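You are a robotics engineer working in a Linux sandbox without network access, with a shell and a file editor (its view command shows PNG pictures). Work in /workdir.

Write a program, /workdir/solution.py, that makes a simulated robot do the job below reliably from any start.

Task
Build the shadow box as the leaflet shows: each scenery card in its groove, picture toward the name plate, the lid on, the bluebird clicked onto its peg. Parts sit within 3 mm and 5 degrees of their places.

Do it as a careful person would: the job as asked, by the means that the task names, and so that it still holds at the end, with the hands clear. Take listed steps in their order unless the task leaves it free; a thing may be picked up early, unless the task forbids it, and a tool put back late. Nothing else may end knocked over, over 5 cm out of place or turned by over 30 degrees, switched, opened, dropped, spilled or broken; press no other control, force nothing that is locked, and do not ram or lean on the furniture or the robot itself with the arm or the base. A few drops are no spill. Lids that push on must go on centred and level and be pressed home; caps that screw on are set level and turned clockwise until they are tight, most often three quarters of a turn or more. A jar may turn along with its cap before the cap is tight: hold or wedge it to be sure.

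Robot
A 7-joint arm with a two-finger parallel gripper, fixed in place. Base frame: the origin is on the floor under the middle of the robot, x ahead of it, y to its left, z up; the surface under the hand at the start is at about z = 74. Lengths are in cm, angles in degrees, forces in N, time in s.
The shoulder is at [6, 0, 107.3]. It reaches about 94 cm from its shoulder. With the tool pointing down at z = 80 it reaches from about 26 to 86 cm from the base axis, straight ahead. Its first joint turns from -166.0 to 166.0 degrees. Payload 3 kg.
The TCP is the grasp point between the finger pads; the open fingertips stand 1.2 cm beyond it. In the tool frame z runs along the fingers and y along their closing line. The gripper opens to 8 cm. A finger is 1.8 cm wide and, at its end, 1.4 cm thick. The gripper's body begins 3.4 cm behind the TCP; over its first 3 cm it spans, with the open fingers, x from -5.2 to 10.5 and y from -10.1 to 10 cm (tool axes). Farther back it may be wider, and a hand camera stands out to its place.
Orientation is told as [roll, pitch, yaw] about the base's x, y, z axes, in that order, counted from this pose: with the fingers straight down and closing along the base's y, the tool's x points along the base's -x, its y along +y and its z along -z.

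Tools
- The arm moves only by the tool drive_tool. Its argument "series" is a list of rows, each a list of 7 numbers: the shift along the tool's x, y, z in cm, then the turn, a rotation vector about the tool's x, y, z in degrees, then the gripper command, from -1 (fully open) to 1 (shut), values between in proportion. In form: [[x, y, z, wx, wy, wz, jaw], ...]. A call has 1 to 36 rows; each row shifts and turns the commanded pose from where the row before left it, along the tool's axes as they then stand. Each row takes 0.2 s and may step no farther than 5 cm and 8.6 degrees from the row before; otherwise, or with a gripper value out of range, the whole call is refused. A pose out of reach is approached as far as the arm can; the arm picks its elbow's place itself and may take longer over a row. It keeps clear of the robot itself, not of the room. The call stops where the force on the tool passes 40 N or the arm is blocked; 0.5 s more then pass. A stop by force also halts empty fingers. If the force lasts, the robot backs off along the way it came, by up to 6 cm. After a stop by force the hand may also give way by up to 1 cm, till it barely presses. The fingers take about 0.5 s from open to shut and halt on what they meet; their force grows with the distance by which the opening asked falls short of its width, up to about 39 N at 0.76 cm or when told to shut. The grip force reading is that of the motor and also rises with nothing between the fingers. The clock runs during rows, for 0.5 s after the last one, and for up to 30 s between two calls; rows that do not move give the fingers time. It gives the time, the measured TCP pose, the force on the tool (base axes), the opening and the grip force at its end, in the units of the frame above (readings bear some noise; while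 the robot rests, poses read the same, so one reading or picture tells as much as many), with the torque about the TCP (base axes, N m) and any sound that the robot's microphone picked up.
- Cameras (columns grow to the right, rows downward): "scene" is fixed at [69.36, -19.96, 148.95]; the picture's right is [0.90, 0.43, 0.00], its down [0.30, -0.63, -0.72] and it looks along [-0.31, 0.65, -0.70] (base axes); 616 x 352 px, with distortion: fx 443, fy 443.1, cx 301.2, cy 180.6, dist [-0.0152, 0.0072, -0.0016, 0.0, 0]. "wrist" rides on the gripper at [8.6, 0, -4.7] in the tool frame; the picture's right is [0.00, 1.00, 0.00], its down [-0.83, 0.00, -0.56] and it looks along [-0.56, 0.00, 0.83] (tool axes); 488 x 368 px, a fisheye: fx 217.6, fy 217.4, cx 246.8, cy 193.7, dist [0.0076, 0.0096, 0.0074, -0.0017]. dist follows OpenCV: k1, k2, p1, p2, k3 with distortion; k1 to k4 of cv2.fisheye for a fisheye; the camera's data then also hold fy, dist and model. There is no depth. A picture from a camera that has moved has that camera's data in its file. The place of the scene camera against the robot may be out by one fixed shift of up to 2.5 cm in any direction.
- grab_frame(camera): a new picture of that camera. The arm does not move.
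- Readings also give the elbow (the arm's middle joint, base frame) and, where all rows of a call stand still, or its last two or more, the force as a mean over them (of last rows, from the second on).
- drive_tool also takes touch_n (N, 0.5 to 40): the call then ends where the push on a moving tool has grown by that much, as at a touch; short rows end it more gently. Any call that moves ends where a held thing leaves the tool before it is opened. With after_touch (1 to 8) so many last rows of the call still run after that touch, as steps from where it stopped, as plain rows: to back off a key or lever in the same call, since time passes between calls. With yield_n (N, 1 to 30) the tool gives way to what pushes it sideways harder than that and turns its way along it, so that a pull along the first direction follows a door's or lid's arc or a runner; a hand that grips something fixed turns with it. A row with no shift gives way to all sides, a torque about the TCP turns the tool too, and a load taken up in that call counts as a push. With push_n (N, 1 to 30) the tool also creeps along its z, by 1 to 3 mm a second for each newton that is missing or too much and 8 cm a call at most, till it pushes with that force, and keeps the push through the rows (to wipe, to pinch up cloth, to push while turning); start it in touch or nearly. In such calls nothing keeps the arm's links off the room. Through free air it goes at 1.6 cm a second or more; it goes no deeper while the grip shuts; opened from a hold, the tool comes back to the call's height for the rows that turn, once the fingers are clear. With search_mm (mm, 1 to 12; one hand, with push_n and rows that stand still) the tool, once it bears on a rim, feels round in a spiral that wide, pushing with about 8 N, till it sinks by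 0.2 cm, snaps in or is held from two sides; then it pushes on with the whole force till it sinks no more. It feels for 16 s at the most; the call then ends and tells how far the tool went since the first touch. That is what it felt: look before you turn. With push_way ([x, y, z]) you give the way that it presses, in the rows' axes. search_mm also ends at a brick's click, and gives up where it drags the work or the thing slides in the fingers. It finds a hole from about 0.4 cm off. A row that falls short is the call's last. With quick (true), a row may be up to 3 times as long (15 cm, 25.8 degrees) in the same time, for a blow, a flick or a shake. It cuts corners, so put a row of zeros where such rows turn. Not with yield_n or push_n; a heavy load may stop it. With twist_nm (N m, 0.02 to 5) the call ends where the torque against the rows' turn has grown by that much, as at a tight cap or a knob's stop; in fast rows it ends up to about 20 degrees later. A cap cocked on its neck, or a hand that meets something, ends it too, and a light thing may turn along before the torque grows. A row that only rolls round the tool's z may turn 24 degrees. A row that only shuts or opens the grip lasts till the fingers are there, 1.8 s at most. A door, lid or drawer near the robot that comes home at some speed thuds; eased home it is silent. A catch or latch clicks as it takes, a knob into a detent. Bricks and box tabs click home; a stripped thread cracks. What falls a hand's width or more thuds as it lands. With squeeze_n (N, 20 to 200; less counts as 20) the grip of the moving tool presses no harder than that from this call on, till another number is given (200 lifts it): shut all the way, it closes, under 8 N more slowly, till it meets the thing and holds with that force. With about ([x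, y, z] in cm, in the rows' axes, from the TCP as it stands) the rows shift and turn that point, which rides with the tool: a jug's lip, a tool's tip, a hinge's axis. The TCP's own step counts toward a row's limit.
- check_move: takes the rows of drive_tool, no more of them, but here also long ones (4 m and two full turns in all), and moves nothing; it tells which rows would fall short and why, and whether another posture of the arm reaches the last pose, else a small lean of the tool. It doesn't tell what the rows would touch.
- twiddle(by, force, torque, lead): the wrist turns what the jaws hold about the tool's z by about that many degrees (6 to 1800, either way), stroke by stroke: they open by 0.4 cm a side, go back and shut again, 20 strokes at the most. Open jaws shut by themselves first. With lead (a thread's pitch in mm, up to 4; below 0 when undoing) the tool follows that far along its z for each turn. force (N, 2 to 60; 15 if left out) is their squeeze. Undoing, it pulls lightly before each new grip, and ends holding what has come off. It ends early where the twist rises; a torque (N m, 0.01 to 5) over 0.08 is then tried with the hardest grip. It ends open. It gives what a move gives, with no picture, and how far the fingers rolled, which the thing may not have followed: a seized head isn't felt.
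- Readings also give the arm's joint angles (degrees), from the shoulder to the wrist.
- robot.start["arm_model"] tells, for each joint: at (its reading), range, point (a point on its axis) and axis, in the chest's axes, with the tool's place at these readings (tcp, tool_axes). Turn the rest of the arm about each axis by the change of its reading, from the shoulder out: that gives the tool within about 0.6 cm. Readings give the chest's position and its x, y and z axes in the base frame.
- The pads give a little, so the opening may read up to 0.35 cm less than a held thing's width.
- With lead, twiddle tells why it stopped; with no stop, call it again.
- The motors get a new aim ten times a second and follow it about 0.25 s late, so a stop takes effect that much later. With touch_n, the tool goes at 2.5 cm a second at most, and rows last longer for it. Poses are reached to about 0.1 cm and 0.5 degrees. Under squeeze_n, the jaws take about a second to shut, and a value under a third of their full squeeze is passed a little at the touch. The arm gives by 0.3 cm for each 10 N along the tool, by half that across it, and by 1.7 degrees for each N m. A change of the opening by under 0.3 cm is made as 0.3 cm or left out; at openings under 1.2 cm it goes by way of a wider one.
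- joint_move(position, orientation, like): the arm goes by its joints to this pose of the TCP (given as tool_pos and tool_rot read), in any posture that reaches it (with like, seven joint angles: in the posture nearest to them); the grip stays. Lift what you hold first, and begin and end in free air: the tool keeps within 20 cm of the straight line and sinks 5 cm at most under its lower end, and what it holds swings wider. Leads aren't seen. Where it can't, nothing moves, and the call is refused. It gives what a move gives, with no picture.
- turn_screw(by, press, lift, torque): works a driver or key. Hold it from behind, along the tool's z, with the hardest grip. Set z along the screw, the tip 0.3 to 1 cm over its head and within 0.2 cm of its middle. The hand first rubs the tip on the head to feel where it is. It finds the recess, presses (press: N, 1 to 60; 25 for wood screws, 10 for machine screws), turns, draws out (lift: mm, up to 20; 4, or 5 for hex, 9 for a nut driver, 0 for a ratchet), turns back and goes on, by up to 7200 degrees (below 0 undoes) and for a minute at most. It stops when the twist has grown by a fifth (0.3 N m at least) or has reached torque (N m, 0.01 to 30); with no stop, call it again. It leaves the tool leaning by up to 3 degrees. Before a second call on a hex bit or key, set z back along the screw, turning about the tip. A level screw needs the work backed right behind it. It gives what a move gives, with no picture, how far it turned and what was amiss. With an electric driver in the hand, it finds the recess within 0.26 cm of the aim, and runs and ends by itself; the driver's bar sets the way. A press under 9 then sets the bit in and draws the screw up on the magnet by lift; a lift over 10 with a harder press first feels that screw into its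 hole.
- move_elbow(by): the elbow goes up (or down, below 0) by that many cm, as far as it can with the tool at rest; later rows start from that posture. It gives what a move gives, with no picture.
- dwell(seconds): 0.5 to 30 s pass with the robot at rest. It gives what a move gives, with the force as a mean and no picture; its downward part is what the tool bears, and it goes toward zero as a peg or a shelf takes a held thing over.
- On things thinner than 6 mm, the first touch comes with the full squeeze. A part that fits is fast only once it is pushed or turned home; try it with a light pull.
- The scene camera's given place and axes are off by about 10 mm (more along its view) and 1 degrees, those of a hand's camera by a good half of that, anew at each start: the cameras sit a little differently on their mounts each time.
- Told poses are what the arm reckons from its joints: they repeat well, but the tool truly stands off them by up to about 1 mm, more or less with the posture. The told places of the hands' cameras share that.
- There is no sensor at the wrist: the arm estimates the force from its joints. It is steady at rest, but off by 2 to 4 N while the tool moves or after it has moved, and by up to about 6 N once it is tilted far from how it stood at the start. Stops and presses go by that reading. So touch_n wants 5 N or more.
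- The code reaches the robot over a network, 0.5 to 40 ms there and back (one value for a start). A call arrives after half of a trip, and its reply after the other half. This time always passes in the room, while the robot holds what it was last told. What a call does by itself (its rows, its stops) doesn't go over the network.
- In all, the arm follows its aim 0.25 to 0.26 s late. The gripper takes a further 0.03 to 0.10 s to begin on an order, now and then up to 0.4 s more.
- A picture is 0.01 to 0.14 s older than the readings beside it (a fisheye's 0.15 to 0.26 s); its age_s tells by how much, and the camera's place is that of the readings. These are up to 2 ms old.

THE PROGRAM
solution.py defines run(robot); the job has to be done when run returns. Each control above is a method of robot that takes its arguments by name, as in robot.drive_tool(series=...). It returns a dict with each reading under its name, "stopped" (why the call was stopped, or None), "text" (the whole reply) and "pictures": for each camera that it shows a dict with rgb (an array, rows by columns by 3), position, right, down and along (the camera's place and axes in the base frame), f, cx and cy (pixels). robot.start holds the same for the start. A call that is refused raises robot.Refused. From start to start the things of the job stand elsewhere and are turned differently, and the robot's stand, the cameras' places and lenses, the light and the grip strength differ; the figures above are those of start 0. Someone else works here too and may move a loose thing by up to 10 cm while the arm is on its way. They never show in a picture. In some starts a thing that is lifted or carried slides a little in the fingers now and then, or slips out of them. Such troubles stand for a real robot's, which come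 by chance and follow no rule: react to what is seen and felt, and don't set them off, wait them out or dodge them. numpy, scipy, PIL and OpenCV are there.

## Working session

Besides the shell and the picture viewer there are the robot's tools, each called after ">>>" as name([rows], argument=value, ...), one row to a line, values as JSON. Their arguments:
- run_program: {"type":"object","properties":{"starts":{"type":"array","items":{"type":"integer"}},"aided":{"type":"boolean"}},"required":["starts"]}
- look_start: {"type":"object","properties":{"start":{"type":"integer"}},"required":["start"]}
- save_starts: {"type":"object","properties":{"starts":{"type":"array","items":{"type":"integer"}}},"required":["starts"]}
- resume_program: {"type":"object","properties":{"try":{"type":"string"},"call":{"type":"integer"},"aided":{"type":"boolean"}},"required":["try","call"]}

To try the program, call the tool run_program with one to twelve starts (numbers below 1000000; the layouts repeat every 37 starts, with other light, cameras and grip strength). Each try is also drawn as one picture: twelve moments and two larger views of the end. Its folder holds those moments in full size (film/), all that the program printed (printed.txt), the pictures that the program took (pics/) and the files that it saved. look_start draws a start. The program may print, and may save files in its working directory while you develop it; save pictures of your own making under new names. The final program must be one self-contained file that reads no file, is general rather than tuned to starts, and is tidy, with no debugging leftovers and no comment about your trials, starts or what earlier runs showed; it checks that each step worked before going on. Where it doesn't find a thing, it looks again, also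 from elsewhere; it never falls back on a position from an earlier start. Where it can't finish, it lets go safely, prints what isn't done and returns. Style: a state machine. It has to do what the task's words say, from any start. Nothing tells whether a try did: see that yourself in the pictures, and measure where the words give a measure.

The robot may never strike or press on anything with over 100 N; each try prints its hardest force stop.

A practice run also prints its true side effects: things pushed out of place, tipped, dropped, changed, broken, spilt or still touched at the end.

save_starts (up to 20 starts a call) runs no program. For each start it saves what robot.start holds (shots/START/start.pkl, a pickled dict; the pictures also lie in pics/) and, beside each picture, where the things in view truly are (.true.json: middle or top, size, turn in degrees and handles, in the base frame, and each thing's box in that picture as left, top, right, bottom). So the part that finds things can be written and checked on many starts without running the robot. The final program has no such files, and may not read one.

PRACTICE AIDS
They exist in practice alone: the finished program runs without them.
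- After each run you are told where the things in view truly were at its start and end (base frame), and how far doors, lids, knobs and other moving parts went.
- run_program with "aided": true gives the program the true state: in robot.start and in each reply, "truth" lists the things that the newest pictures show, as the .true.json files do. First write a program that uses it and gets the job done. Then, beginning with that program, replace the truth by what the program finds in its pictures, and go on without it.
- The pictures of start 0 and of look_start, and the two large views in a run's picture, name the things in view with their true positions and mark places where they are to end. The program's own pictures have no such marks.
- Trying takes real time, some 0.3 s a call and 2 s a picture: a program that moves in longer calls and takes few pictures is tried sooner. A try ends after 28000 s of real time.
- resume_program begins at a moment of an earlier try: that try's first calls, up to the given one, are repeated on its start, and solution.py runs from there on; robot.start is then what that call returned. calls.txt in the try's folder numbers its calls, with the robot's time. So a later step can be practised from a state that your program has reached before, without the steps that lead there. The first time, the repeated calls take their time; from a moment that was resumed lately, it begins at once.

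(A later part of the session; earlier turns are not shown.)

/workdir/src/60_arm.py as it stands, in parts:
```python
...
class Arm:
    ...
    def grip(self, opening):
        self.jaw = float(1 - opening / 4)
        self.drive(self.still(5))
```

>>> run_program(starts=[0,1,2,3,4,5,6,7,8,9,12,13], aided=true)

```text
start 0: the program ran to its end; ended at 313 s after 199 calls; force stops 0; side effects: none; picture: runs/014_start0/film.png
truly, at the start (base frame, cm): shadow box frame middle [41.5, 37.8, 80.7], turned -45.0 degrees; blue scenery card middle [24.1, 69.2, 79.9], turned -45.0 degrees; purple scenery card middle [25.5, 48.0, 79.9], turned -45.0 degrees; teal scenery card middle [14.2, 59.3, 79.9], turned -45.0 degrees; green scenery card middle [35.4, 57.9, 79.9], turned -45.0 degrees; brown scenery card middle [20.4, 42.9, 79.9], turned -45.0 degrees; yellow scenery card middle [19.1, 64.3, 79.9], turned -45.0 degrees; red scenery card middle [30.3, 52.8, 79.9], turned -45.0 degrees; shadow box lid middle [61.1, 25.5, 77.1], turned 26.0 degrees; wooden bluebird middle [44.6, 12.5, 75.8], turned 47.0 degrees; shadow box project board middle [41.0, 37.4, 75.2], turned -45.0 degrees; shadow box leaflet middle [68.1, 54.3, 87.3], turned -35.0 degrees
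truly, at the end (base frame, cm): shadow box frame middle [41.5, 37.7, 80.7], turned -45.0 degrees; red scenery card middle [37.1, 33.2, 81.5], turned -45.0 degrees; shadow box lid middle [42.1, 38.4, 88.0], turned -45.0 degrees; wooden bluebird middle [57.0, 16.1, 75.9], turned 42.0 degrees; shadow box project board middle [41.0, 37.4, 75.2], turned -45.0 degrees; shadow box leaflet middle [68.1, 54.3, 87.3], turned -35.0 degrees; yellow stamped t-shirt middle [100.6, -10.2, 77.0], its own corners (two of the hem, then the upper outer ends) [[97.3, -11.8, 74.2], [93.9, -7.1, 74.2], [95.2, -11.0, 76.3], [103.0, -7.7, 74.1]], the middle of its top edge [98.4, -3.4, 74.2], 21% lying open
TypeError: tuple indices must be integers or slices, not float
SETBACKS [('pick_bird', 'bird', 'the bird is not where it was')] heard []
cpu 18 s, calls 199, views 59

start 1: the program ran to its end; ended at 424 s after 260 calls; force stops 0; side effects: none; picture: runs/014_start1/film.png
truly, at the start (base frame, cm): shadow box frame middle [43.7, 54.3, 80.7], turned -135.0 degrees; blue scenery card middle [19.9, 80.0, 79.9], turned -44.0 degrees; purple scenery card middle [21.6, 58.8, 79.9], turned -44.0 degrees; teal scenery card middle [10.1, 69.9, 79.9], turned -44.0 degrees; green scenery card middle [31.4, 68.9, 79.9], turned -44.0 degrees; brown scenery card middle [16.7, 53.7, 79.9], turned -44.0 degrees; yellow scenery card middle [15.0, 75.0, 79.9], turned -44.0 degrees; red scenery card middle [26.4, 63.7, 79.9], turned -44.0 degrees; shadow box lid middle [53.8, 35.3, 77.1], turned -44.0 degrees; wooden bluebird middle [55.3, 11.6, 75.9], turned 137.0 degrees
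truly, at the end (base frame, cm): shadow box frame middle [43.7, 54.3, 80.7], turned -135.0 degrees; blue scenery card middle [49.4, 48.5, 81.5], turned -135.0 degrees; shadow box lid middle [54.0, 35.3, 77.1], turned -44.0 degrees; wooden bluebird middle [55.3, 11.6, 75.9], turned 137.0 degrees; shadow box project board middle [37.4, 48.4, 75.2], turned -44.0 degrees; shadow box leaflet middle [63.1, 67.9, 87.3], turned -35.0 degrees
Not done: lid, bird
SETBACKS [('seat_lid', 'lid', 'the frame is not where it was'), ('seat_lid', 'lid', 'the frame is not where it was'), ('seat_lid', 'lid', 'the frame is not where it was'), ('seat_lid', 'lid', 'the frame is not where it was'), ('seat_lid', 'lid', 'the frame is not where it was'), ('seat_lid', 'lid', 'the frame is not where it was'), ('seat_lid', 'lid', 'the frame is not where it was')] heard []
cpu 30 s, calls 260, views 91

start 2: the program ran to its end; ended at 405 s after 223 calls; force stops 0; side effects: none; picture: runs/014_start2/film.png
truly, at the start (base frame, cm): shadow box frame middle [44.0, 49.5, 80.7], turned 55.0 degrees; blue scenery card middle [23.9, 78.0, 79.9], turned -48.0 degrees; purple scenery card middle [24.3, 56.8, 79.9], turned -48.0 degrees; teal scenery card middle [13.5, 68.7, 79.9], turned -48.0 degrees; green scenery card middle [34.7, 66.2, 79.9], turned -48.0 degrees; brown scenery card middle [18.9, 52.0, 79.9], turned -48.0 degrees; yellow scenery card middle [18.8, 73.4, 79.9], turned -48.0 degrees; red scenery card middle [29.3, 61.3, 79.9], turned -48.0 degrees; shadow box lid middle [54.8, 31.1, 77.1], turned -48.0 degrees; wooden bluebird middle [66.1, 18.1, 75.9], turned -114.0 degrees; shadow box project board middle [39.2, 45.4, 75.2], turned -48.0 degrees
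truly, at the end (base frame, cm): shadow box frame middle [44.1, 49.5, 80.7], turned 55.0 degrees; blue scenery card middle [37.5, 54.2, 81.5], turned 55.0 degrees; purple scenery card middle [39.5, 52.8, 81.5], turned 55.0 degrees; teal scenery card middle [41.5, 51.5, 81.5], turned 55.0 degrees; green scenery card middle [43.4, 50.1, 81.5], turned 55.0 degrees; brown scenery card middle [45.4, 48.7, 81.5], turned 55.0 degrees; yellow scenery card middle [47.3, 47.2, 81.5], turned 55.0 degrees; red scenery card middle [49.3, 45.9, 81.5], turned 55.0 degrees; shadow box lid middle [43.4, 50.0, 88.0], turned -125.0 degrees; wooden bluebird middle [43.4, 50.0, 91.1], turned 55.0 degrees; shadow box leaflet middle [64.5, 67.5, 87.3], turned -39.0 degrees; shadow box project board middle [39.3, 45.4, 75.2], turned -48.0 degrees
The shadow box is built.
SETBACKS [] heard [('feel<peg_bird', 'snap')]
cpu 21 s, calls 223, views 62

start 3: the program ran to its end; ended at 365 s after 221 calls; force stops 0; side effects: none; picture: runs/014_start3/film.png
truly, at the start (base frame, cm): shadow box frame middle [46.4, 38.5, 80.7], turned -40.0 degrees; blue scenery card middle [28.4, 78.0, 79.9], turned -45.0 degrees; purple scenery card middle [29.8, 56.8, 79.9], turned -45.0 degrees; teal scenery card middle [18.5, 68.1, 79.9], turned -45.0 degrees; green scenery card middle [39.7, 66.6, 79.9], turned -45.0 degrees; brown scenery card middle [24.7, 51.7, 79.9], turned -45.0 degrees; yellow scenery card middle [23.5, 73.0, 79.9], turned -45.0 degrees; red scenery card middle [34.6, 61.6, 79.9], turned -45.0 degrees; shadow box lid middle [55.9, 19.6, 77.1], turned -134.0 degrees; wooden bluebird middle [72.7, 16.2, 75.9], turned 170.0 degrees; shadow box project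 board middle [45.3, 46.1, 75.2], turned -45.0 degrees
truly, at the end (base frame, cm): shadow box frame middle [46.4, 38.5, 80.7], turned -40.0 degrees; blue scenery card middle [51.6, 44.7, 81.5], turned -40.0 degrees; purple scenery card middle [50.1, 42.8, 81.5], turned -40.0 degrees; teal scenery card middle [48.6, 41.0, 81.5], turned -40.0 degrees; green scenery card middle [47.0, 39.1, 81.5], turned -40.0 degrees; brown scenery card middle [45.4, 37.4, 81.5], turned -40.0 degrees; yellow scenery card middle [44.0, 35.5, 81.5], turned -40.0 degrees; red scenery card middle [42.4, 33.6, 81.5], turned -40.0 degrees; shadow box lid middle [47.0, 39.2, 88.0], turned 140.0 degrees; wooden bluebird middle [47.0, 39.2, 91.1], turned -40.0 degrees; shadow box project board middle [45.3, 46.1, 75.2], turned -45.0 degrees; shadow box leaflet middle [69.0, 62.7, 87.3], turned -42.0 degrees
The shadow box is built.
SETBACKS [] heard [('feel<peg_bird', 'snap')]
cpu 20 s, calls 221, views 62

start 4: the program ran to its end; ended at 392 s after 238 calls; force stops 0; side effects: none; picture: runs/014_start4/film.png
truly, at the start (base frame, cm): shadow box frame middle [34.4, 48.4, 80.7], turned -44.0 degrees; blue scenery card middle [16.4, 79.4, 79.9], turned -44.0 degrees; purple scenery card middle [18.2, 58.3, 79.9], turned -44.0 degrees; teal scenery card middle [6.7, 69.3, 79.9], turned -44.0 degrees; green scenery card middle [27.9, 68.4, 79.9], turned -44.0 degrees; brown scenery card middle [13.3, 53.1, 79.9], turned -44.0 degrees; yellow scenery card middle [11.5, 74.4, 79.9], turned -44.0 degrees; red scenery card middle [22.9, 63.2, 79.9], turned -44.0 degrees; shadow box lid middle [47.5, 32.6, 77.1], turned 58.0 degrees; wooden bluebird middle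 [64.0, 17.6, 75.6], turned -4.0 degrees
truly, at the end (base frame, cm): shadow box frame middle [34.5, 48.4, 80.7], turned -44.0 degrees; blue scenery card middle [40.1, 54.2, 81.5], turned -44.0 degrees; purple scenery card middle [38.5, 52.5, 81.5], turned -44.0 degrees; teal scenery card middle [36.8, 50.8, 81.5], turned -44.0 degrees; green scenery card middle [35.1, 49.0, 81.5], turned -44.0 degrees; brown scenery card middle [33.4, 47.4, 81.5], turned -44.0 degrees; yellow scenery card middle [31.8, 45.7, 81.5], turned -44.0 degrees; red scenery card middle [30.2, 43.9, 81.5], turned -44.0 degrees; shadow box lid middle [35.1, 49.1, 88.0], turned -44.0 degrees; wooden bluebird middle [35.1, 49.1, 91.1], turned -45.0 degrees; shadow box project board middle [34.0, 48.0, 75.2], turned -44.0 degrees; shadow box leaflet middle [54.8, 71.3, 87.3], turned -55.0 degrees
The shadow box is built.
SETBACKS [] heard [('feel<peg_bird', 'snap')]
cpu 24 s, calls 238, views 66

start 5: the program ran to its end; ended at 342 s after 213 calls; force stops 0; side effects: none; picture: runs/014_start5/film.png
truly, at the start (base frame, cm): shadow box frame middle [42.5, 38.0, 80.7], turned 138.0 degrees; blue scenery card middle [31.4, 77.2, 79.9], turned -47.0 degrees; purple scenery card middle [31.9, 55.9, 79.9], turned -47.0 degrees; teal scenery card middle [21.1, 67.7, 79.9], turned -47.0 degrees; green scenery card middle [42.2, 65.4, 79.9], turned -47.0 degrees; brown scenery card middle [26.7, 51.1, 79.9], turned -47.0 degrees; yellow scenery card middle [26.3, 72.4, 79.9], turned -47.0 degrees; red scenery card middle [36.9, 60.5, 79.9], turned -47.0 degrees; shadow box lid middle [65.4, 31.3, 77.1], turned -45.0 degrees; wooden bluebird middle [70.7, 12.5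, 75.9], turned 102.0 degrees; shadow box project board middle [47.0, 44.7, 75.2], turned -47.0 degrees; shadow box leaflet middle [66.7, 69.1, 87.3], turned -43.0 degrees
truly, at the end (base frame, cm): shadow box frame middle [42.5, 38.0, 80.7], turned 138.0 degrees; blue scenery card middle [46.7, 42.7, 81.5], turned -42.0 degrees; purple scenery card middle [45.2, 40.8, 81.5], turned -42.0 degrees; teal scenery card middle [43.6, 39.1, 81.5], turned -42.0 degrees; green scenery card middle [41.8, 37.4, 81.5], turned -42.0 degrees; brown scenery card middle [40.4, 35.5, 81.5], turned -42.0 degrees; yellow scenery card middle [28.1, 49.1, 75.9], turned -45.0 degrees; red scenery card middle [36.9, 60.5, 79.9], turned -47.0 degrees; shadow box lid middle [65.4, 31.3, 77.1], turned -45.0 degrees; wooden bluebird middle [70.7, 12.5, 75.9], turned 102.0 degrees; shadow box project board middle [47.0, 44.7, 75.2], turned -47.0 degrees; shadow box leaflet middle [66.7, 69.1, 87.3], turned -43.0 degrees
Not done: yellow, red, lid, bird
SETBACKS [('slot_card', 'yellow', 'stopped in row 12: the held thing left the tool; the commanded pose is'), ('pick_card', 'yellow', 'the card is not in its stand'), ('pick_card', 'yellow', 'the card is not in its stand'), ('pick_card', 'yellow', 'the card is not in its stand'), ('pick_card', 'yellow', 'the card is not in its stand'), ('pick_card', 'yellow', 'the card is not in its stand'), ('pick_card', 'yellow', 'the card is not in its stand')] heard [('slot_card', 'thud')]
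cpu 36 s, calls 213, views 67

start 6: the program ran to its end; ended at 140 s after 75 calls; force stops 0; side effects: none; picture: runs/014_start6/film.png
truly, at the start (base frame, cm): shadow box frame middle [59.3, -3.7, 80.7], turned -77.0 degrees; blue scenery card middle [75.3, 31.7, 79.9], turned -92.0 degrees; purple scenery card middle [60.9, 16.0, 79.9], turned -92.0 degrees; teal scenery card middle [61.3, 32.0, 79.9], turned -92.0 degrees; green scenery card middle [74.9, 15.7, 79.9], turned -92.0 degrees; brown scenery card middle [53.7, 16.2, 79.9], turned -91.0 degrees; yellow scenery card middle [68.3, 31.8, 79.9], turned -92.0 degrees; red scenery card middle [67.6, 15.8, 79.9], turned -92.0 degrees; shadow box lid middle [60.1, -24.5, 77.1], turned 93.0 degrees; wooden bluebird middle [53.6, -37.9, 75.9], turned 16.0 degrees; shadow box project board middle [63.9, -2.6, 75.2], turned -92.0 degrees
truly, at the end (base frame, cm): shadow box frame middle [59.3, -3.7, 80.7], turned -77.0 degrees; blue scenery card middle [75.3, 31.7, 79.9], turned -92.0 degrees; purple scenery card middle [60.9, 16.0, 79.9], turned -92.0 degrees; teal scenery card middle [61.3, 32.0, 79.9], turned -92.0 degrees; green scenery card middle [74.9, 15.7, 79.9], turned -92.0 degrees; brown scenery card middle [53.7, 16.2, 79.9], turned -91.0 degrees; yellow scenery card middle [68.3, 31.8, 79.9], turned -92.0 degrees; red scenery card middle [67.6, 15.8, 79.9], turned -92.0 degrees; shadow box lid middle [60.1, -24.5, 77.1], turned 93.0 degrees; wooden bluebird middle [53.6, -37.9, 75.9], turned 16.0 degrees
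Not done: blue, purple, teal, green, brown, yellow, red, lid, bird
SETBACKS [('survey', 'blue', 'the frame is not in sight'), ('survey', 'blue', 'the frame is not in sight'), ('survey', 'blue', 'the frame is not in sight'), ('survey', 'blue', 'the frame is not in sight'), ('survey', 'blue', 'the frame is not in sight'), ('survey', 'blue', 'the frame is not in sight'), ('survey', 'blue', 'the frame is not in sight')] heard []
cpu 37 s, calls 75, views 31

start 7: the program ran to its end; ended at 362 s after 220 calls; force stops 0; side effects: none; picture: runs/014_start7/film.png
truly, at the start (base frame, cm): shadow box frame middle [43.3, 42.0, 80.7], turned -45.0 degrees; blue scenery card middle [25.8, 73.4, 79.9], turned -45.0 degrees; purple scenery card middle [27.3, 52.1, 79.9], turned -45.0 degrees; teal scenery card middle [15.9, 63.4, 79.9], turned -45.0 degrees; green scenery card middle [37.1, 62.1, 79.9], turned -45.0 degrees; brown scenery card middle [22.2, 47.1, 79.9], turned -45.0 degrees; yellow scenery card middle [20.9, 68.4, 79.9], turned -45.0 degrees; red scenery card middle [32.1, 57.0, 79.9], turned -45.0 degrees; shadow box lid middle [56.0, 26.9, 77.1], turned -44.0 degrees; wooden bluebird middle [59.6, 10.5, 75.9], turned -138.0 degrees
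truly, at the end (base frame, cm): shadow box frame middle [43.3, 41.9, 80.7], turned -45.0 degrees; blue scenery card middle [49.1, 47.5, 81.5], turned -45.0 degrees; purple scenery card middle [47.3, 45.9, 81.5], turned -45.0 degrees; teal scenery card middle [45.7, 44.1, 81.5], turned -45.0 degrees; green scenery card middle [43.9, 42.5, 81.5], turned -45.0 degrees; brown scenery card middle [42.2, 40.8, 81.5], turned -45.0 degrees; yellow scenery card middle [40.6, 39.1, 81.5], turned -45.0 degrees; red scenery card middle [38.8, 37.4, 81.5], turned -45.0 degrees; shadow box lid middle [44.0, 42.6, 88.0], turned -45.0 degrees; wooden bluebird middle [44.0, 42.6, 91.1], turned -45.0 degrees; shadow box project board middle [42.9, 41.6, 75.2], turned -45.0 degrees; shadow box leaflet middle [70.5, 54.8, 87.3], turned -48.0 degrees
The shadow box is built.
SETBACKS [('survey', 'blue', 'the frame is not in sight')] heard [('feel<peg_bird', 'snap')]
cpu 23 s, calls 220, views 65

start 8: the program ran to its end; ended at 364 s after 221 calls; force stops 0; side effects: none; picture: runs/014_start8/film.png
truly, at the start (base frame, cm): shadow box frame middle [34.2, 50.7, 80.7], turned -47.0 degrees; blue scenery card middle [18.2, 82.8, 79.9], turned -47.0 degrees; purple scenery card middle [18.7, 61.5, 79.9], turned -47.0 degrees; teal scenery card middle [7.9, 73.3, 79.9], turned -47.0 degrees; green scenery card middle [29.0, 71.0, 79.9], turned -47.0 degrees; brown scenery card middle [13.4, 56.7, 79.9], turned -47.0 degrees; yellow scenery card middle [13.0, 78.1, 79.9], turned -47.0 degrees; red scenery card middle [23.7, 66.1, 79.9], turned -47.0 degrees; shadow box lid middle [46.1, 34.1, 77.1], turned -58.0 degrees; wooden bluebird middle [59.5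, 21.0, 75.9], turned 143.0 degrees; shadow box project board middle [33.8, 50.3, 75.2], turned -47.0 degrees
truly, at the end (base frame, cm): shadow box frame middle [34.3, 50.7, 80.7], turned -47.0 degrees; blue scenery card middle [40.3, 56.2, 81.5], turned -47.0 degrees; purple scenery card middle [38.5, 54.5, 81.5], turned -47.0 degrees; teal scenery card middle [36.8, 52.9, 81.5], turned -47.0 degrees; green scenery card middle [35.0, 51.3, 81.5], turned -47.0 degrees; brown scenery card middle [33.3, 49.6, 81.5], turned -47.0 degrees; yellow scenery card middle [31.5, 48.0, 81.5], turned -47.0 degrees; red scenery card middle [29.7, 46.4, 81.5], turned -47.0 degrees; shadow box lid middle [35.1, 51.3, 88.0], turned -47.0 degrees; wooden bluebird middle [35.1, 51.3, 91.1], turned -48.0 degrees; shadow box project board middle [33.8, 50.3, 75.2], turned -47.0 degrees; shadow box leaflet middle [57.9, 71.7, 87.3], turned -36.0 degrees
The shadow box is built.
SETBACKS [] heard [('feel<peg_bird', 'snap')]
cpu 20 s, calls 221, views 62

start 9: the program ran to its end; ended at 352 s after 219 calls; force stops 0; side effects: none; picture: runs/014_start9/film.png
truly, at the start (base frame, cm): shadow box frame middle [28.1, 52.7, 80.7], turned -45.0 degrees; blue scenery card middle [10.9, 84.2, 79.9], turned -45.0 degrees; purple scenery card middle [12.2, 63.0, 79.9], turned -45.0 degrees; teal scenery card middle [0.9, 74.3, 79.9], turned -45.0 degrees; green scenery card middle [22.1, 72.8, 79.9], turned -45.0 degrees; brown scenery card middle [7.1, 57.9, 79.9], turned -45.0 degrees; yellow scenery card middle [5.9, 79.3, 79.9], turned -45.0 degrees; red scenery card middle [17.0, 67.8, 79.9], turned -45.0 degrees; shadow box lid middle [43.9, 38.8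, 77.1], turned -45.0 degrees; wooden bluebird middle [28.2, 28.9, 75.6], turned -73.0 degrees; shadow box project board middle [27.7, 52.3, 75.2], turned -45.0 degrees; shadow box leaflet middle [54.9, 67.7, 87.3], turned -50.0 degrees
truly, at the end (base frame, cm): shadow box frame middle [28.2, 52.7, 80.7], turned -45.0 degrees; blue scenery card middle [34.0, 58.4, 81.5], turned -45.0 degrees; purple scenery card middle [32.2, 56.7, 81.5], turned -45.0 degrees; teal scenery card middle [30.6, 55.0, 81.5], turned -45.0 degrees; green scenery card middle [28.9, 53.3, 81.5], turned -45.0 degrees; brown scenery card middle [27.1, 51.6, 81.5], turned -45.0 degrees; yellow scenery card middle [0.2, 72.0, 75.9], turned -43.0 degrees; red scenery card middle [17.0, 67.7, 79.9], turned -45.0 degrees; shadow box lid middle [43.9, 38.8, 77.1], turned -45.0 degrees; shadow box project board middle [27.7, 52.3, 75.2], turned -45.0 degrees
Not done: yellow, red, lid, bird
SETBACKS [('slot_card', 'yellow', 'stopped in row 7: the held thing left the tool; the commanded pose is '), ('pick_card', 'yellow', 'the card is not in its stand'), ('pick_card', 'yellow', 'the card is not in its stand'), ('pick_card', 'yellow', 'the card is not in its stand'), ('pick_card', 'yellow', 'the card is not in its stand'), ('pick_card', 'yellow', 'the card is not in its stand'), ('pick_card', 'yellow', 'the card is not in its stand')] heard [('slot_card', 'thud')]
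cpu 36 s, calls 219, views 67

start 12: the program ran to its end; ended at 473 s after 281 calls; force stops 1, the hardest at 149 N; side effects: none; picture: runs/014_start12/film.png
truly, at the start (base frame, cm): shadow box frame middle [53.7, 27.8, 80.7], turned 51.0 degrees; blue scenery card middle [31.1, 69.8, 79.9], turned -45.0 degrees; purple scenery card middle [32.5, 48.5, 79.9], turned -45.0 degrees; teal scenery card middle [21.2, 59.9, 79.9], turned -45.0 degrees; green scenery card middle [42.4, 58.5, 79.9], turned -45.0 degrees; brown scenery card middle [27.4, 43.5, 79.9], turned -45.0 degrees; yellow scenery card middle [26.1, 64.8, 79.9], turned -45.0 degrees; red scenery card middle [37.3, 53.4, 79.9], turned -45.0 degrees; shadow box lid middle [78.9, 9.2, 77.1], turned 169.0 degrees; wooden bluebird middle [53.6, 9.3, 75.5], turned -115.0 degrees; shadow box project board middle [48.0, 38.0, 75.2], turned -45.0 degrees
truly, at the end (base frame, cm): shadow box frame middle [54.1, 27.6, 80.7], turned 52.0 degrees; blue scenery card middle [47.8, 32.6, 81.5], turned 52.0 degrees; purple scenery card middle [49.7, 31.1, 81.5], turned 52.0 degrees; teal scenery card middle [51.5, 29.6, 81.5], turned 52.0 degrees; green scenery card middle [53.5, 28.2, 81.5], turned 52.0 degrees; brown scenery card middle [55.3, 26.6, 81.5], turned 52.0 degrees; yellow scenery card middle [57.1, 25.1, 81.5], turned 52.0 degrees; red scenery card middle [59.1, 23.7, 81.5], turned 52.0 degrees; shadow box lid middle [53.5, 28.1, 88.0], turned -128.0 degrees; wooden bluebird middle [77.7, 21.5, 75.9], turned 173.0 degrees; shadow box project board middle [48.1, 38.0, 75.2], turned -45.0 degrees; yellow stamped t-shirt middle [104.1, -6.7, 77.0], its own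 corners (two of the hem, then the upper outer ends) [[100.8, -8.3, 74.2], [97.4, -3.5, 74.2], [98.7, -7.5, 76.3], [106.5, -4.2, 74.1]], the middle of its top edge [102.0, 0.2, 74.2], 21% lying open
TypeError: tuple indices must be integers or slices, not float
SETBACKS [('seat_lid', 'lid', 'the frame is not where it was'), ('seat_lid', 'lid', 'the frame is not where it was'), ('seat_lid', 'lid', 'the frame is not where it was'), ('seat_lid', 'lid', 'the frame is not where it was'), ('find_bird', 'bird', 'stopped in row 23: the force on the tool passed its limit at 149 N (th'), ('set_down_bird', 'bird', 'stopped in row 4: the held thing left the tool; the commanded pose is ')] heard []
cpu 35 s, calls 281, views 93

start 13: the program ran to its end; ended at 137 s after 70 calls; force stops 0; side effects: none; picture: runs/014_start13/film.png
truly, at the start (base frame, cm): shadow box frame middle [46.1, 56.0, 80.7], turned -56.0 degrees; blue scenery card middle [26.0, 84.4, 79.9], turned -45.0 degrees; purple scenery card middle [27.6, 63.2, 79.9], turned -45.0 degrees; teal scenery card middle [16.2, 74.4, 79.9], turned -45.0 degrees; green scenery card middle [37.4, 73.2, 79.9], turned -45.0 degrees; brown scenery card middle [22.5, 58.1, 79.9], turned -45.0 degrees; yellow scenery card middle [21.1, 79.4, 79.9], turned -45.0 degrees; red scenery card middle [32.3, 68.0, 79.9], turned -45.0 degrees; shadow box lid middle [54.6, 33.2, 77.1], turned -148.0 degrees; wooden bluebird middle [74.1, 29.1, 75.9], turned 50.0 degrees; shadow box project board middle [43.2, 52.7, 75.2], turned -45.0 degrees
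truly, at the end (base frame, cm): shadow box frame middle [46.1, 56.0, 80.7], turned -56.0 degrees; blue scenery card middle [26.0, 84.4, 79.9], turned -45.0 degrees; purple scenery card middle [27.6, 63.2, 79.9], turned -45.0 degrees; teal scenery card middle [16.2, 74.4, 79.9], turned -45.0 degrees; green scenery card middle [37.4, 73.2, 79.9], turned -45.0 degrees; brown scenery card middle [22.5, 58.1, 79.9], turned -45.0 degrees; yellow scenery card middle [21.1, 79.4, 79.9], turned -45.0 degrees; red scenery card middle [32.3, 68.0, 79.9], turned -45.0 degrees; shadow box lid middle [54.6, 33.2, 77.1], turned -148.0 degrees; wooden bluebird middle [74.1, 29.1, 75.9], turned 50.0 degrees; shadow box project board middle [43.2, 52.7, 75.2], turned -45.0 degrees
Not done: blue, purple, teal, green, brown, yellow, red, lid, bird
SETBACKS [('pick_card', 'blue', 'the card is out of reach'), ('pick_card', 'blue', 'the card is out of reach'), ('pick_card', 'blue', 'the card is out of reach'), ('pick_card', 'blue', 'the card is out of reach'), ('pick_card', 'blue', 'the card is out of reach'), ('pick_card', 'blue', 'the card is out of reach'), ('pick_card', 'blue', 'the card is out of reach')] heard []
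cpu 34 s, calls 70, views 28
```

```bash
cd /workdir
cat runs/014_start12/trace.txt | cut -c1-280 | grep -v "fit FRAME\|fit BOARD\|search_lid" | sed -n '/pick_lid/,$p' | tail -75
```

```text
bird: stopped in row 23: the force on the tool passed its limit at 149 N (the readings are from after the stop); the commanded pose is now the measured one
== [33] recover bird @236
#237 396s rise<recover 6r  p[-12.87, 56.65, 100.02] r[-15.2, -13.3, 108.5] F[0.2, 0.3, -0.5] w8.0 q7 29.3  
#238 398s recover 3r  p[-12.88, 56.62, 101.0] r[-15.2, -13.3, 108.5] F[-0.6, -0.9, -1.0] w8.0 q7 28.0  
#239 401s overview<recover 15r  p[31.55, 52.21, 105.77] r[0.0, 0.3, 112.0] F[-1.3, 0.3, 0.4] w8.0 q7 -45.7  
#241 404s overview<recover 10r  p[47.87, 33.48, 105.73] r[0.4, -0.2, 86.8] F[-1.0, -0.7, 0.2] w8.0 q7 -48.7  
#243 406s overview<recover 9r  p[64.57, 15.6, 105.75] r[0.2, -0.1, 62.8] F[-1.1, -0.3, 0.9] w8.0 q7 -48.0  
#245 411s look_at_bird<search_bird<recover 11r  p[50.63, 5.42, 91.17] r[-0.2, -21.1, 56.7] F[-0.6, -1.0, 0.2] w8.0 q7 -89.6  
#247 414s look_at_bird<search_bird<recover 13r  p[52.31, 14.52, 90.99] r[0.0, 15.0, 101.1] F[-0.7, -0.8, 1.7] w8.0 q7 -62.1  
  fit BIRD v[83, 84] fit_bird<look_at_bird<search_bird at [55.29  8.39 75.88] yaw -115.58 lean 101.79 moved [-0.01  0.02 -0.01  0.44  0.09 -0.39] score 0.89 n 616
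  fit BIRD v[83, 84] fit_bird<look_at_bird<search_bird at [55.29  8.39 75.88] yaw -115.58 lean 101.82 moved [-0.01  0.02 -0.    0.44  0.13 -0.57] score 0.89 n 616
  fit BIRD v[83, 84] fit_bird<look_at_bird<search_bird at [55.29  8.39 75.88] yaw -115.60 lean 101.80 moved [-0.    0.04 -0.01  0.62 -0.03 -0.55] score 0.89 n 616
  fit BIRD v[83, 84] fit_bird<look_at_bird<search_bird at [55.29  8.36 75.93] yaw 61.52 lean 101.58 moved [-0.04 -0.05 -0.01 -0.88  0.02  2.  ] score 0.41 n 556
== [34] find_bird bird @248
#249 418s look_at_bird<search_bird<find_bird 7r  p[52.51, 14.35, 90.61] r[0.0, 15.0, 101.1] F[0.4, 0.4, 1.1] w8.0 q7 -61.9  
#251 421s look_at_bird<search_bird<find_bird 16r  p[50.98, 5.32, 90.6] r[0.3, -21.1, 56.3] F[0.2, -0.3, 1.6] w8.0 q7 -90.8  
  fit BIRD v[85, 86] fit_bird<look_at_bird<search_bird at [55.3   8.43 75.88] yaw -115.37 lean 101.29 moved [-0.01  0.   -0.    0.18  0.13 -0.3 ] score 0.88 n 616
  fit BIRD v[85, 86] fit_bird<look_at_bird<search_bird at [55.3   8.43 75.88] yaw -115.37 lean 101.35 moved [ 0.    0.03 -0.01  0.57 -0.07 -0.48] score 0.88 n 616
  fit BIRD v[85, 86] fit_bird<look_at_bird<search_bird at [55.3   8.43 75.88] yaw -115.40 lean 101.35 moved [ 0.    0.03 -0.01  0.5  -0.08 -0.63] score 0.87 n 616
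  fit BIRD v[85, 86] fit_bird<look_at_bird<search_bird at [55.43  8.6  75.51] yaw 51.99 lean 100.81 moved [ 0.09  0.09  0.05  1.03 -0.35 -0.41] score 0.47 n 545
== [35] pinch_bird bird @252
#253 check_move manages<can_go<pinch_bird every row is in reach
#254 427s pinch_bird 11r  p[54.0, 9.35, 81.59] r[0.0, -15.0, 64.4] F[-0.3, 0.3, 1.9] w8.0 q7 -94.9  
  fit BIRD v[87] pinch_bird at [55.25  8.41 75.95] yaw -115.30 lean 101.67 moved [0.02 0.09 0.02 0.28 0.22 0.72] score 0.82 n 287
#256 428s take<pinch_bird 4r  p[54.13, 9.36, 79.54] r[0.1, -14.9, 64.9] F[0.1, -0.1, 1.7] w6.6 q7 -98.4  
#257 430s feel<take<pinch_bird 6r {'touch_n': 8.0} p[54.13, 9.4, 76.63] r[0.1, -15.0, 64.9] F[0.3, 0.3, 0.9] w6.6 q7 -103.1  
#258 432s grip<shut_on<take 5r  p[54.19, 9.34, 76.8] r[-0.1, -14.8, 64.8] F[-1.1, -1.0, 6.2] w2.94 q7 -102.6  
#259 434s rise<pinch_bird 6r  p[54.13, 9.38, 80.58] r[0.1, -14.9, 64.9] F[-0.6, 0.1, 0.0] w2.91 q7 -96.1  
== [36] set_down_bird bird @259
  fit BIRD v[88] refit_load<set_down_bird at [55.26  8.35 79.63] yaw -117.51 lean 94.48 moved [ 0.15 -0.02 -0.06 -6.53 -1.79  3.08] score 0.71 n 237
#261 check_move manages<can_go<suits every row is in reach
#262 438s set_down_bird 19r  p[77.59, 20.56, 80.31] r[0.0, -14.7, 17.1] F[0.2, 0.0, 1.3] w2.91 q7 -9.9  
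#263 441s feel<set_down_bird 10r {'touch_n': 8.0} p[77.62, 20.83, 77.41] r[0.1, -14.7, 17.1] F[0.3, -0.9, 1.8] w2.91 q7 -9.8  
#264 443s grip<let_go<set_down_bird 5r  p[77.61, 20.83, 77.41] r[0.0, -14.7, 17.1] F[0.3, -1.0, 1.7] w7.5 q7 -9.8  
#265 445s rise<set_down_bird 7r  p[77.63, 20.83, 82.42] r[0.0, -14.7, 17.1] F[-0.4, -0.6, -0.4] w7.5 q7 -9.1  
== [37] find_bird bird @265
#266 449s look_at_bird<search_bird<find_bird 16r  p[74.74, 16.97, 91.44] r[-0.1, -21.2, 61.7] F[0.5, -0.9, 0.6] w8.0 q7 -67.7  
#268 452s look_at_bird<search_bird<find_bird 14r  p[75.64, 26.13, 91.38] r[0.1, 14.6, 106.6] F[0.6, 0.3, 0.9] w8.0 q7 -76.4  
  fit BIRD v[89, 90] fit_bird<look_at_bird<search_bird at [77.88 19.6  76.18] yaw -164.34 lean 98.98 moved [-0.01  0.    0.    0.35  0.34  0.55] score 0.87 n 631
  fit BIRD v[89, 90] fit_bird<look_at_bird<search_bird at [77.88 19.6  76.18] yaw -164.34 lean 98.99 moved [-0.    0.01 -0.    0.62 -0.07 -0.02] score 0.87 n 630
  fit BIRD v[89, 90] fit_bird<look_at_bird<search_bird at [77.88 19.6  76.18] yaw -164.33 lean 98.96 moved [ 0.03  0.04 -0.01  0.8  -0.72 -0.79] score 0.87 n 631
  fit BIRD v[89, 90] fit_bird<look_at_bird<search_bird at [77.86 19.56 76.23] yaw 15.80 lean 96.62 moved [-0.01 -0.02 -0.02  0.37 -0.63  0.18] score 0.44 n 616
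== [38] pinch_bird bird @269
#270 check_move manages<can_go<pinch_bird every row is in reach
#271 462s pinch_bird 34r  p[77.03, 22.43, 81.63] r[0.0, -21.9, -74.2] F[0.9, -0.4, 0.4] w8.0 q7 95.6  
  fit BIRD v[91] pinch_bird at [77.84 19.59 76.25] yaw -164.65 lean 99.99 moved [ 0.04  0.07 -0.01  1.   -0.45 -0.81] score 0.87 n 279
#273 464s take<pinch_bird 4r  p[76.94, 22.38, 79.68] r[-0.1, -22.0, -74.2] F[0.3, 0.1, 1.1] w7.5 q7 96.1  
#274 465s feel<take<pinch_bird 7r {'touch_n': 8.0} p[77.15, 22.47, 76.61] r[-0.1, -22.0, -74.2] F[0.1, 0.8, 2.1] w7.5 q7 96.8  
#275 467s grip<shut_on<take 5r  p[77.15, 22.46, 76.61] r[-0.1, -22.0, -74.2] F[0.2, 0.7, 2.2] w4.65 q7 96.8  
#276 469s rise<pinch_bird 6r  p[77.11, 22.51, 80.64] r[-0.1, -22.0, -74.2] F[0.8, 0.6, 0.4] w4.65 q7 95.2  
== [39] set_down_bird bird @276
  fit BIRD v[92] refit_load<set_down_bird at [77.84 19.59 80.28] yaw -166.38 lean 99.24 moved [ 0.05  0.05 -0.08  0.21 -2.27 -1.02] score 0.93 n 238
#278 check_move manages<can_go<suits every row is in reach
#279 471s set_down_bird 23r  p[77.18, 22.6, 92.68] r[-0.3, -22.2, -74.4] F[0.1, -0.6, 1.2] w0.0 q7 93.3 stopped in row 4: the held thing left the tool; the commanded pose is now the measured one 
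!! SETBACK set_down_bird bird stopped in row 4: the held thing left the tool; the commanded pose is now the measured one
bird: stopped in row 4: the held thing left the tool; the commanded pose is now the measured one
== [40] recover bird @279
#280 472s rise<recover 6r  p[77.19, 22.58, 96.71] r[-0.3, -22.2, -74.4] F[0.5, 0.0, 0.2] w0.0 q7 92.6  
#281 474s recover 3r  p[77.15, 22.63, 97.67] r[-0.3, -22.2, -74.4] F[0.4, 0.0, 0.4] w0.0 q7 92.4  
Traceback (most recent call last):
  File "solution.py", line 1701, in run
    job.run()
    ~~~~~~~^^
  File "solution.py", line 1171, in run
    state = state()
  File "solution.py", line 1683, in _state
    try: return f(self)
                ~^^^^^^
  File "solution.py", line 1266, in recover
    views = bench.overview(self.fresh_spin(self.part))
                           ~~~~~~~~~~~~~~~^^^^^^^^^^^
  File "solution.py", line 1251, in fresh_spin
    return (0, -45, -135, 45, -90)[self.setbacks[step] % 5]
           ~~~~~~~~~~~~~~~~~~~~~~~^^^^^^^^^^^^^^^^^^^^^^^^^
TypeError: tuple indices must be integers or slices, not float
```

```bash
cd /workdir; for s in 5 9; do echo; echo START $s; grep -n "" runs/014_start$s/trace.txt | cut -c1-240 | grep -v "fit FRAME\|fit BOARD\|search_lid" | sed -n '/pick_card yellow/,/recover/p' | head -16; done; grep -h "^#.*slot_card [0-9]*r  " runs/014_start{5,9}/trace.txt | awk '{print $1,$2,$4,$(NF-2)}' | tr '\n' ';'
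```

```text
START 5
165:== [18] pick_card yellow @123
166:#124 check_move manages<can_go<choose_card_grip every row is in reach
167:#125 204s pick_card 14r  p[21.61, 68.1, 92.16] r[0.1, 0.1, 132.4] F[0.5, -0.3, 0.4] w7.95 q7 -48.4  
168:#127 205s pick_card 4r  p[24.5, 70.75, 91.15] r[-0.4, 0.1, 132.5] F[0.0, -1.1, 1.5] w7.95 q7 -50.3  
169:  fit yellow v[35, 36] pick_card at [26.41 72.46 74.79] yaw -47.50 lean 0.04 moved [ 0.06  0.06  0.01 -0.04 -0.01 -0.1 ] score 0.85 n 424
170:COSTS yellow [[0.11, 1.7], [1.23, 1.23]]
171:#129 207s take<pick_card 6r  p[26.36, 72.41, 87.22] r[-0.1, -0.1, 132.5] F[-0.8, 0.0, 1.3] w2.41 q7 -51.8  
172:#130 209s feel<take<pick_card 7r {'touch_n': 8.0} p[26.41, 72.46, 84.2] r[-0.1, -0.1, 132.5] F[0.2, -0.4, 1.4] w2.41 q7 -51.6  
173:#131 210s grip<shut_on<take 5r  p[26.4, 72.46, 84.22] r[0.0, -0.1, 132.6] F[0.0, -1.0, 1.4] w0.2 q7 -51.6  
174:#132 212s pick_card 7r  p[26.41, 72.46, 86.48] r[-0.1, -0.1, 132.5] F[0.0, -0.5, -1.2] w0.08 q7 -51.7  
175:== [19] slot_card yellow @132
176:#133 215s slot_card 18r  p[32.39, 50.13, 98.79] r[0.3, -0.3, 138.5] F[-1.1, -0.2, 0.5] w0.0 q7 -74.3 stopped in row 12: the held thing left the tool; the commanded pose is now the measured on HEARD thud
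177:!! SETBACK slot_card yellow stopped in row 12: the held thing left the tool; the commanded pose is now the measured one
178:yellow: stopped in row 12: the held thing left the tool; the commanded pose is now the measured one
179:== [20] recover yellow @133
194:== [21] pick_card yellow @141

START 9
164:== [18] pick_card yellow @122
165:#123 check_move manages<can_go<choose_card_grip every row is in reach
166:#124 201s pick_card 11r  p[3.92, 71.81, 92.18] r[0.0, -11.9, 134.9] F[0.8, -1.0, -0.4] w8.0 q7 -40.9  
167:#126 202s pick_card 4r  p[6.88, 74.61, 91.21] r[0.0, -11.9, 134.9] F[0.2, -2.4, -0.7] w8.0 q7 -43.3  
168:  fit yellow v[35, 36] pick_card at [ 5.82 79.29 74.87] yaw -45.17 lean 0.14 moved [ 0.01  0.07  0.04 -0.14 -0.01  0.03] score 0.79 n 424
169:COSTS yellow [[0.16, 1.62], [1.09, 1.09]]
170:#128 204s take<pick_card 6r  p[8.63, 76.43, 87.29] r[-0.1, -11.9, 134.9] F[-0.3, -2.3, -0.4] w2.38 q7 -44.8  
171:#129 206s feel<take<pick_card 7r {'touch_n': 8.0} p[8.66, 76.46, 84.34] r[-0.1, -11.9, 135.0] F[0.2, -1.3, 2.1] w2.38 q7 -44.8  
172:#130 208s grip<shut_on<take 5r  p[8.66, 76.43, 84.28] r[-0.1, -11.9, 134.9] F[0.0, -1.3, 1.3] w0.19 q7 -44.8  
173:#131 210s pick_card 7r  p[8.62, 76.43, 86.5] r[-0.1, -11.9, 135.0] F[0.2, -2.4, -2.0] w0.19 q7 -44.7  
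174:== [19] slot_card yellow @131
175:== [20] regrip_card yellow @131
176:#132 check_move manages<can_go<suits every row is in reach
177:#133 214s regrip_card 14r  p[-1.57, 65.39, 87.3] r[0.1, -12.1, 134.2] F[-0.9, -1.4, -0.3] w0.19 q7 -34.7  
178:#134 217s feel<regrip_card 15r {'touch_n': 8.0} p[-1.55, 65.45, 84.35] r[0.1, -12.1, 134.7] F[-0.4, -1.8, 2.3] w0.19 q7 -34.5 stopped in row 13: the force on the tool changed by as much as was asked; the commanded po 
179:#135 218s feel<regrip_card 6r {'touch_n': 8.0} p[-1.52, 65.47, 84.35] r[0.1, -12.1, 134.7] F[-0.9, -2.2, 0.7] w0.19 q7 -34.5 stopped in row 3: the force on the tool changed by as much as was asked; the commanded pos 
#37 71s 15r w0.2;#39 73s 5r w0.2;#43 82s 5r w1.2;#44 84s 7r w1.2;#56 99s 12r w0.2;#58 101s 5r w0.2;#62 110s 5r w1.2;#63 112s 7r w1.2;#75 129s 16r w0.2;#77 131s 5r w0.2;#81 140s 5r w1.2;#82 142s 7r w1.2;#94 158s 15r w0.08;#96 159s 4r w0.08;#101 169s 5r w1.29;#102 171s 7r w1.29;#114 186s 12r w0.2;#116 188s 5r w0.2;#120 197s 5r w1.2;#121 199s 7r w1.2;#133 215s 18r on;#37 69s 15r w0.19;#39 71s 5r w0.19;#43 80s 5r w1.2;#44 82s 7r w1.2;#56 98s 13r w0.19;#58 100s 5r w0.19;#62 109s 5r w1.2;#63 111s 7r w1.2;#75 128s 16r w0.19;#77 130s 5r w0.19;#81 139s 5r w1.2;#82 140s 7r w1.2;#94 156s 13r w0.19;#96 158s 5r w0.19;#100 167s 5r w1.2;#101 169s 7r w1.2;#113 184s 13r w0.19;#115 186s 5r w0.19;#119 195s 5r w1.2;#120 197s 7r w1.2;#139 225s 16r one;
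```

```bash
cd /workdir; cat runs/014_start12/trace.txt | cut -c1-250 | grep -v "fit BOARD\|search_lid" | sed -n '/pick_lid/,/recover bird/p' | grep -v "overview<recover\|rise<recover" | head -70
```

```text
== [22] pick_lid lid @159
#160 286s pick_lid 11r  p[79.09, 9.03, 90.65] r[2.7, 3.6, -10.7] F[0.0, -0.4, 1.5] w8.0 q7 9.3  
  fit LID v[45] track_lid<pick_lid at [78.95  9.35 75.02] yaw -10.78 lean 4.20 moved [-0.04  0.17  0.03 -0.54 -0.03 -0.16] score 0.94 n 564
#162 288s pick_lid 7r  p[79.03, 9.16, 82.67] r[2.2, 3.6, -10.7] F[-0.5, -0.9, 1.3] w8.0 q7 8.2  
  fit LID v[46] track_lid<pick_lid at [78.95  9.35 75.01] yaw -10.78 lean 4.24 moved [ 0.01  0.   -0.01  0.26 -0.13  0.01] score 0.79 n 504
#164 289s take<pick_lid 4r  p[79.01, 9.18, 80.64] r[2.6, 3.8, -10.7] F[0.1, -1.5, 1.7] w7.19 q7 7.7  
#165 291s feel<take<pick_lid 6r {'touch_n': 8.0} p[79.05, 9.16, 77.61] r[2.6, 3.8, -10.7] F[-0.2, 0.5, 2.5] w7.19 q7 7.6  
#166 292s grip<shut_on<take 5r  p[79.04, 9.16, 77.64] r[2.6, 3.8, -10.7] F[0.1, 0.0, 1.6] w4.8 q7 7.6  
#167 294s rise<pick_lid 6r  p[79.08, 9.18, 80.57] r[2.6, 3.8, -10.7] F[0.2, -0.5, -0.8] w4.8 q7 7.9  
== [23] seat_lid lid @167
#168 298s seat_lid 17r  p[53.38, 28.09, 96.4] r[0.1, 0.5, 51.8] F[0.4, -1.5, 1.0] w4.8 q7 -21.7  
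  fit LID v[47] refit_load<seat_lid at [53.36 28.04 93.83] yaw 51.62 lean 0.22 moved [-0.11 -0.05  0.03 -0.06  0.11 -0.12] score 0.77 n 386
  fit FRAME v[48] fit_frame<track_frame<seat_lid at [53.49 28.12 74.94] yaw 51.66 lean 0.00 moved [ 0.01  0.   -0.01 -0.   -0.   -0.02] score 0.63 n 488
#171 300s seat_lid 5r  p[53.55, 28.12, 90.84] r[0.1, 0.5, 51.8] F[-0.1, 0.0, 0.6] w4.8 q7 -22.2  
  fit LID v[49] refit_load<seat_lid at [53.55 28.11 88.26] yaw 51.58 lean 0.22 moved [ 0.    0.   -0.   -0.01 -0.02 -0.02] score 0.77 n 385
  fit FRAME v[50] fit_frame<track_frame<seat_lid at [53.59 28.19 74.97] yaw 52.11 lean 0.00 moved [-0.02  0.01  0.02  0.   -0.   -0.11] score 0.53 n 102
!! SETBACK seat_lid lid the frame is not where it was
lid: the frame is not where it was
== [24] recover lid @173
#175 303s recover 3r  p[53.56, 28.16, 95.9] r[0.1, 0.5, 51.8] F[0.8, -0.2, -1.7] w4.8 q7 -21.7  
  fit FRAME v[51, 52, 53] fit_frame<search_frame<recover at [53.53 28.09 74.96] yaw 51.56 lean 0.20 moved [ 0.   -0.01  0.01 -0.02 -0.01 -0.01] score 0.79 n 1346
  fit FRAME v[51, 52, 53] fit_frame<search_frame<recover at [53.52 28.09 74.96] yaw 51.55 lean 0.20 moved [ 0.02  0.   -0.01 -0.   -0.11 -0.01] score 0.78 n 1367
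  fit FRAME v[51, 52, 53] fit_frame<search_frame<recover at [53.52 28.09 74.96] yaw 51.55 lean 0.20 moved [ 0.02 -0.01 -0.   -0.03 -0.09 -0.  ] score 0.78 n 1364
  fit FRAME v[51, 52, 53] fit_frame<search_frame<recover at [55.43 26.57 74.98] yaw 51.49 lean 0.33 moved [ 0.02 -0.08  0.01 -0.31 -0.1  -0.11] score 0.62 n 1175
== [25] seat_lid lid @181
#182 315s seat_lid 12r  p[53.59, 28.22, 96.37] r[0.4, 0.5, 51.9] F[-0.8, 0.1, 0.8] w4.8 q7 -22.3  
  fit LID v[54] refit_load<seat_lid at [53.59 28.19 93.77] yaw 51.71 lean 0.17 moved [-0.    0.    0.   -0.02  0.02  0.  ] score 0.76 n 387
  fit FRAME v[55] fit_frame<track_frame<seat_lid at [53.51 28.1  74.89] yaw 51.76 lean 0.00 moved [ 0.02  0.   -0.02 -0.   -0.   -0.07] score 0.69 n 486
#185 316s seat_lid 5r  p[53.49, 28.16, 90.9] r[0.4, 0.5, 51.9] F[0.1, 0.0, 1.3] w4.8 q7 -22.8  
  fit LID v[56] refit_load<seat_lid at [53.51 28.13 88.31] yaw 51.69 lean 0.20 moved [ 0.   -0.01 -0.    0.06 -0.02 -0.02] score 0.76 n 387
  fit FRAME v[57] fit_frame<track_frame<seat_lid at [52.03 29.31 75.01] yaw 55.43 lean 0.00 moved [ 0.06 -0.12  0.05  0.   -0.    0.7 ] score 0.40 n 139
!! SETBACK seat_lid lid the frame is not where it was
lid: the frame is not where it was
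== [26] recover lid @187
#189 320s recover 3r  p[53.45, 28.16, 95.88] r[0.4, 0.5, 51.9] F[0.8, -0.4, -1.5] w4.8 q7 -22.2  
  fit FRAME v[58, 59, 60] fit_frame<search_frame<recover at [53.51 28.14 74.89] yaw 51.79 lean 0.27 moved [-0.    0.01 -0.   -0.   -0.01 -0.01] score 0.68 n 1575
  fit FRAME v[58, 59, 60] fit_frame<search_frame<recover at [42.77 54.41 74.8 ] yaw 44.87 lean 0.64 moved [ 0.06  0.07 -0.01  0.2  -0.32  0.03] score 0.28 n 1289
  fit FRAME v[58, 59, 60] fit_frame<search_frame<recover at [45.86 50.99 74.69] yaw 44.83 lean 0.63 moved [-0.1  -0.03 -0.05 -0.14  0.6   0.03] score 0.29 n 1389
  fit FRAME v[58, 59, 60] fit_frame<search_frame<recover at [53.51 28.14 74.89] yaw 51.79 lean 0.27 moved [-0.    0.01 -0.    0.   -0.01 -0.01] score 0.68 n 1575
== [27] seat_lid lid @195
#196 339s seat_lid 36r  p[53.43, 28.07, 96.45] r[0.0, 0.4, 52.0] F[-0.6, 0.6, 0.7] w4.8 q7 -21.2  
  fit LID v[61] refit_load<seat_lid at [53.41 28.03 93.86] yaw 51.82 lean 0.32 moved [-0.01  0.02 -0.   -0.04  0.03  0.02] score 0.76 n 386
  fit FRAME v[62] fit_frame<track_frame<seat_lid at [53.51 28.13 74.97] yaw 51.80 lean 0.00 moved [-0.    0.01  0.01 -0.   -0.   -0.04] score 0.62 n 486
#199 341s seat_lid 5r  p[53.5, 28.14, 90.95] r[0.0, 0.4, 52.0] F[0.1, -1.0, 1.8] w4.8 q7 -21.1  
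  fit LID v[63] refit_load<seat_lid at [53.5  28.12 88.33] yaw 51.79 lean 0.35 moved [ 0.    0.   -0.   -0.03 -0.01 -0.03] score 0.77 n 385
  fit FRAME v[64] fit_frame<track_frame<seat_lid at [53.57 28.15 74.96] yaw 51.97 lean 0.00 moved [ 0.02 -0.04 -0.01  0.   -0.    0.28] score 0.51 n 100
!! SETBACK seat_lid lid the frame is not where it was
lid: the frame is not where it was
== [28] recover lid @201
#203 344s recover 3r  p[53.53, 28.11, 96.01] r[0.3, 0.6, 52.0] F[0.1, -0.5, -1.8] w4.8 q7 -21.4  
  fit FRAME v[65, 66, 67] fit_frame<search_frame<recover at [53.45 28.01 74.95] yaw 51.44 lean 0.15 moved [-0.01  0.01  0.    0.06  0.02 -0.  ] score 0.70 n 1630
  fit FRAME v[65, 66, 67] fit_frame<search_frame<recover at [53.45 28.01 74.95] yaw 51.44 lean 0.15 moved [-0.01  0.01  0.    0.05  0.02 -0.01] score 0.70 n 1630
  fit FRAME v[65, 66, 67] fit_frame<search_frame<recover at [53.45 28.01 74.96] yaw 51.44 lean 0.15 moved [-0.01  0.01  0.    0.06  0.03 -0.01] score 0.70 n 1630
  fit FRAME v[65, 66, 67] fit_frame<search_frame<recover at [55.22 26.57 74.95] yaw 51.15 lean 0.59 moved [-0.03  0.04  0.    0.23  0.09 -0.07] score 0.58 n 1701
== [29] seat_lid lid @209
#210 357s seat_lid 14r  p[53.65, 28.17, 96.48] r[0.1, 0.3, 51.6] F[-1.3, 0.1, 0.0] w4.8 q7 -21.6  
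  fit LID v[68] refit_load<seat_lid at [53.65 28.15 93.9 ] yaw 51.43 lean 0.20 moved [-0.   -0.    0.    0.05  0.    0.02] score 0.77 n 385
  fit FRAME v[69] fit_frame<track_frame<seat_lid at [53.47 28.12 74.95] yaw 51.80 lean 0.00 moved [ 0.02 -0.   -0.02 -0.   -0.   -0.02] score 0.64 n 486
#213 359s seat_lid 5r  p[53.42, 28.13, 90.91] r[0.4, 0.6, 52.1] F[0.1, 0.0, 1.4] w4.8 q7 -22.7  
  fit LID v[70] refit_load<seat_lid at [53.41 28.08 88.3 ] yaw 51.92 lean 0.39 moved [ 0.   -0.03  0.    0.13 -0.01  0.  ] score 0.78 n 383
  fit FRAME v[71] fit_frame<track_frame<seat_lid at [51.57 29.73 75.  ] yaw 50.98 lean 0.00 moved [-0.03 -0.    0.03  0.    0.   -0.1 ] score 0.52 n 99
!! SETBACK seat_lid lid the frame is not where it was
lid: the frame is not where it was
== [30] recover lid @215
#217 362s recover 3r  p[53.48, 28.14, 95.93] r[0.4, 0.6, 52.1] F[-0.8, 0.0, -1.0] w4.8 q7 -22.2  
  fit FRAME v[72, 73, 74] fit_frame<search_frame<recover at [53.54 28.12 74.87] yaw 51.64 lean 0.16 moved [-0.   -0.01  0.   -0.01 -0.01  0.01] score 0.75 n 1605
  fit FRAME v[72, 73, 74] fit_frame<search_frame<recover at [53.54 28.12 74.86] yaw 51.64 lean 0.16 moved [ 0.   -0.    0.   -0.   -0.01  0.01] score 0.75 n 1603
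  fit FRAME v[72, 73, 74] fit_frame<search_frame<recover at [55.42 26.61 74.9 ] yaw 51.49 lean 0.41 moved [-0.01 -0.02  0.01 -0.16  0.   -0.02] score 0.49 n 1442
  fit FRAME v[72, 73, 74] fit_frame<search_frame<recover at [57.26 25.09 74.91] yaw 51.47 lean 0.46 moved [-0.01  0.    0.01 -0.03  0.07 -0.07] score 0.49 n 1393
== [31] seat_lid lid @223
```

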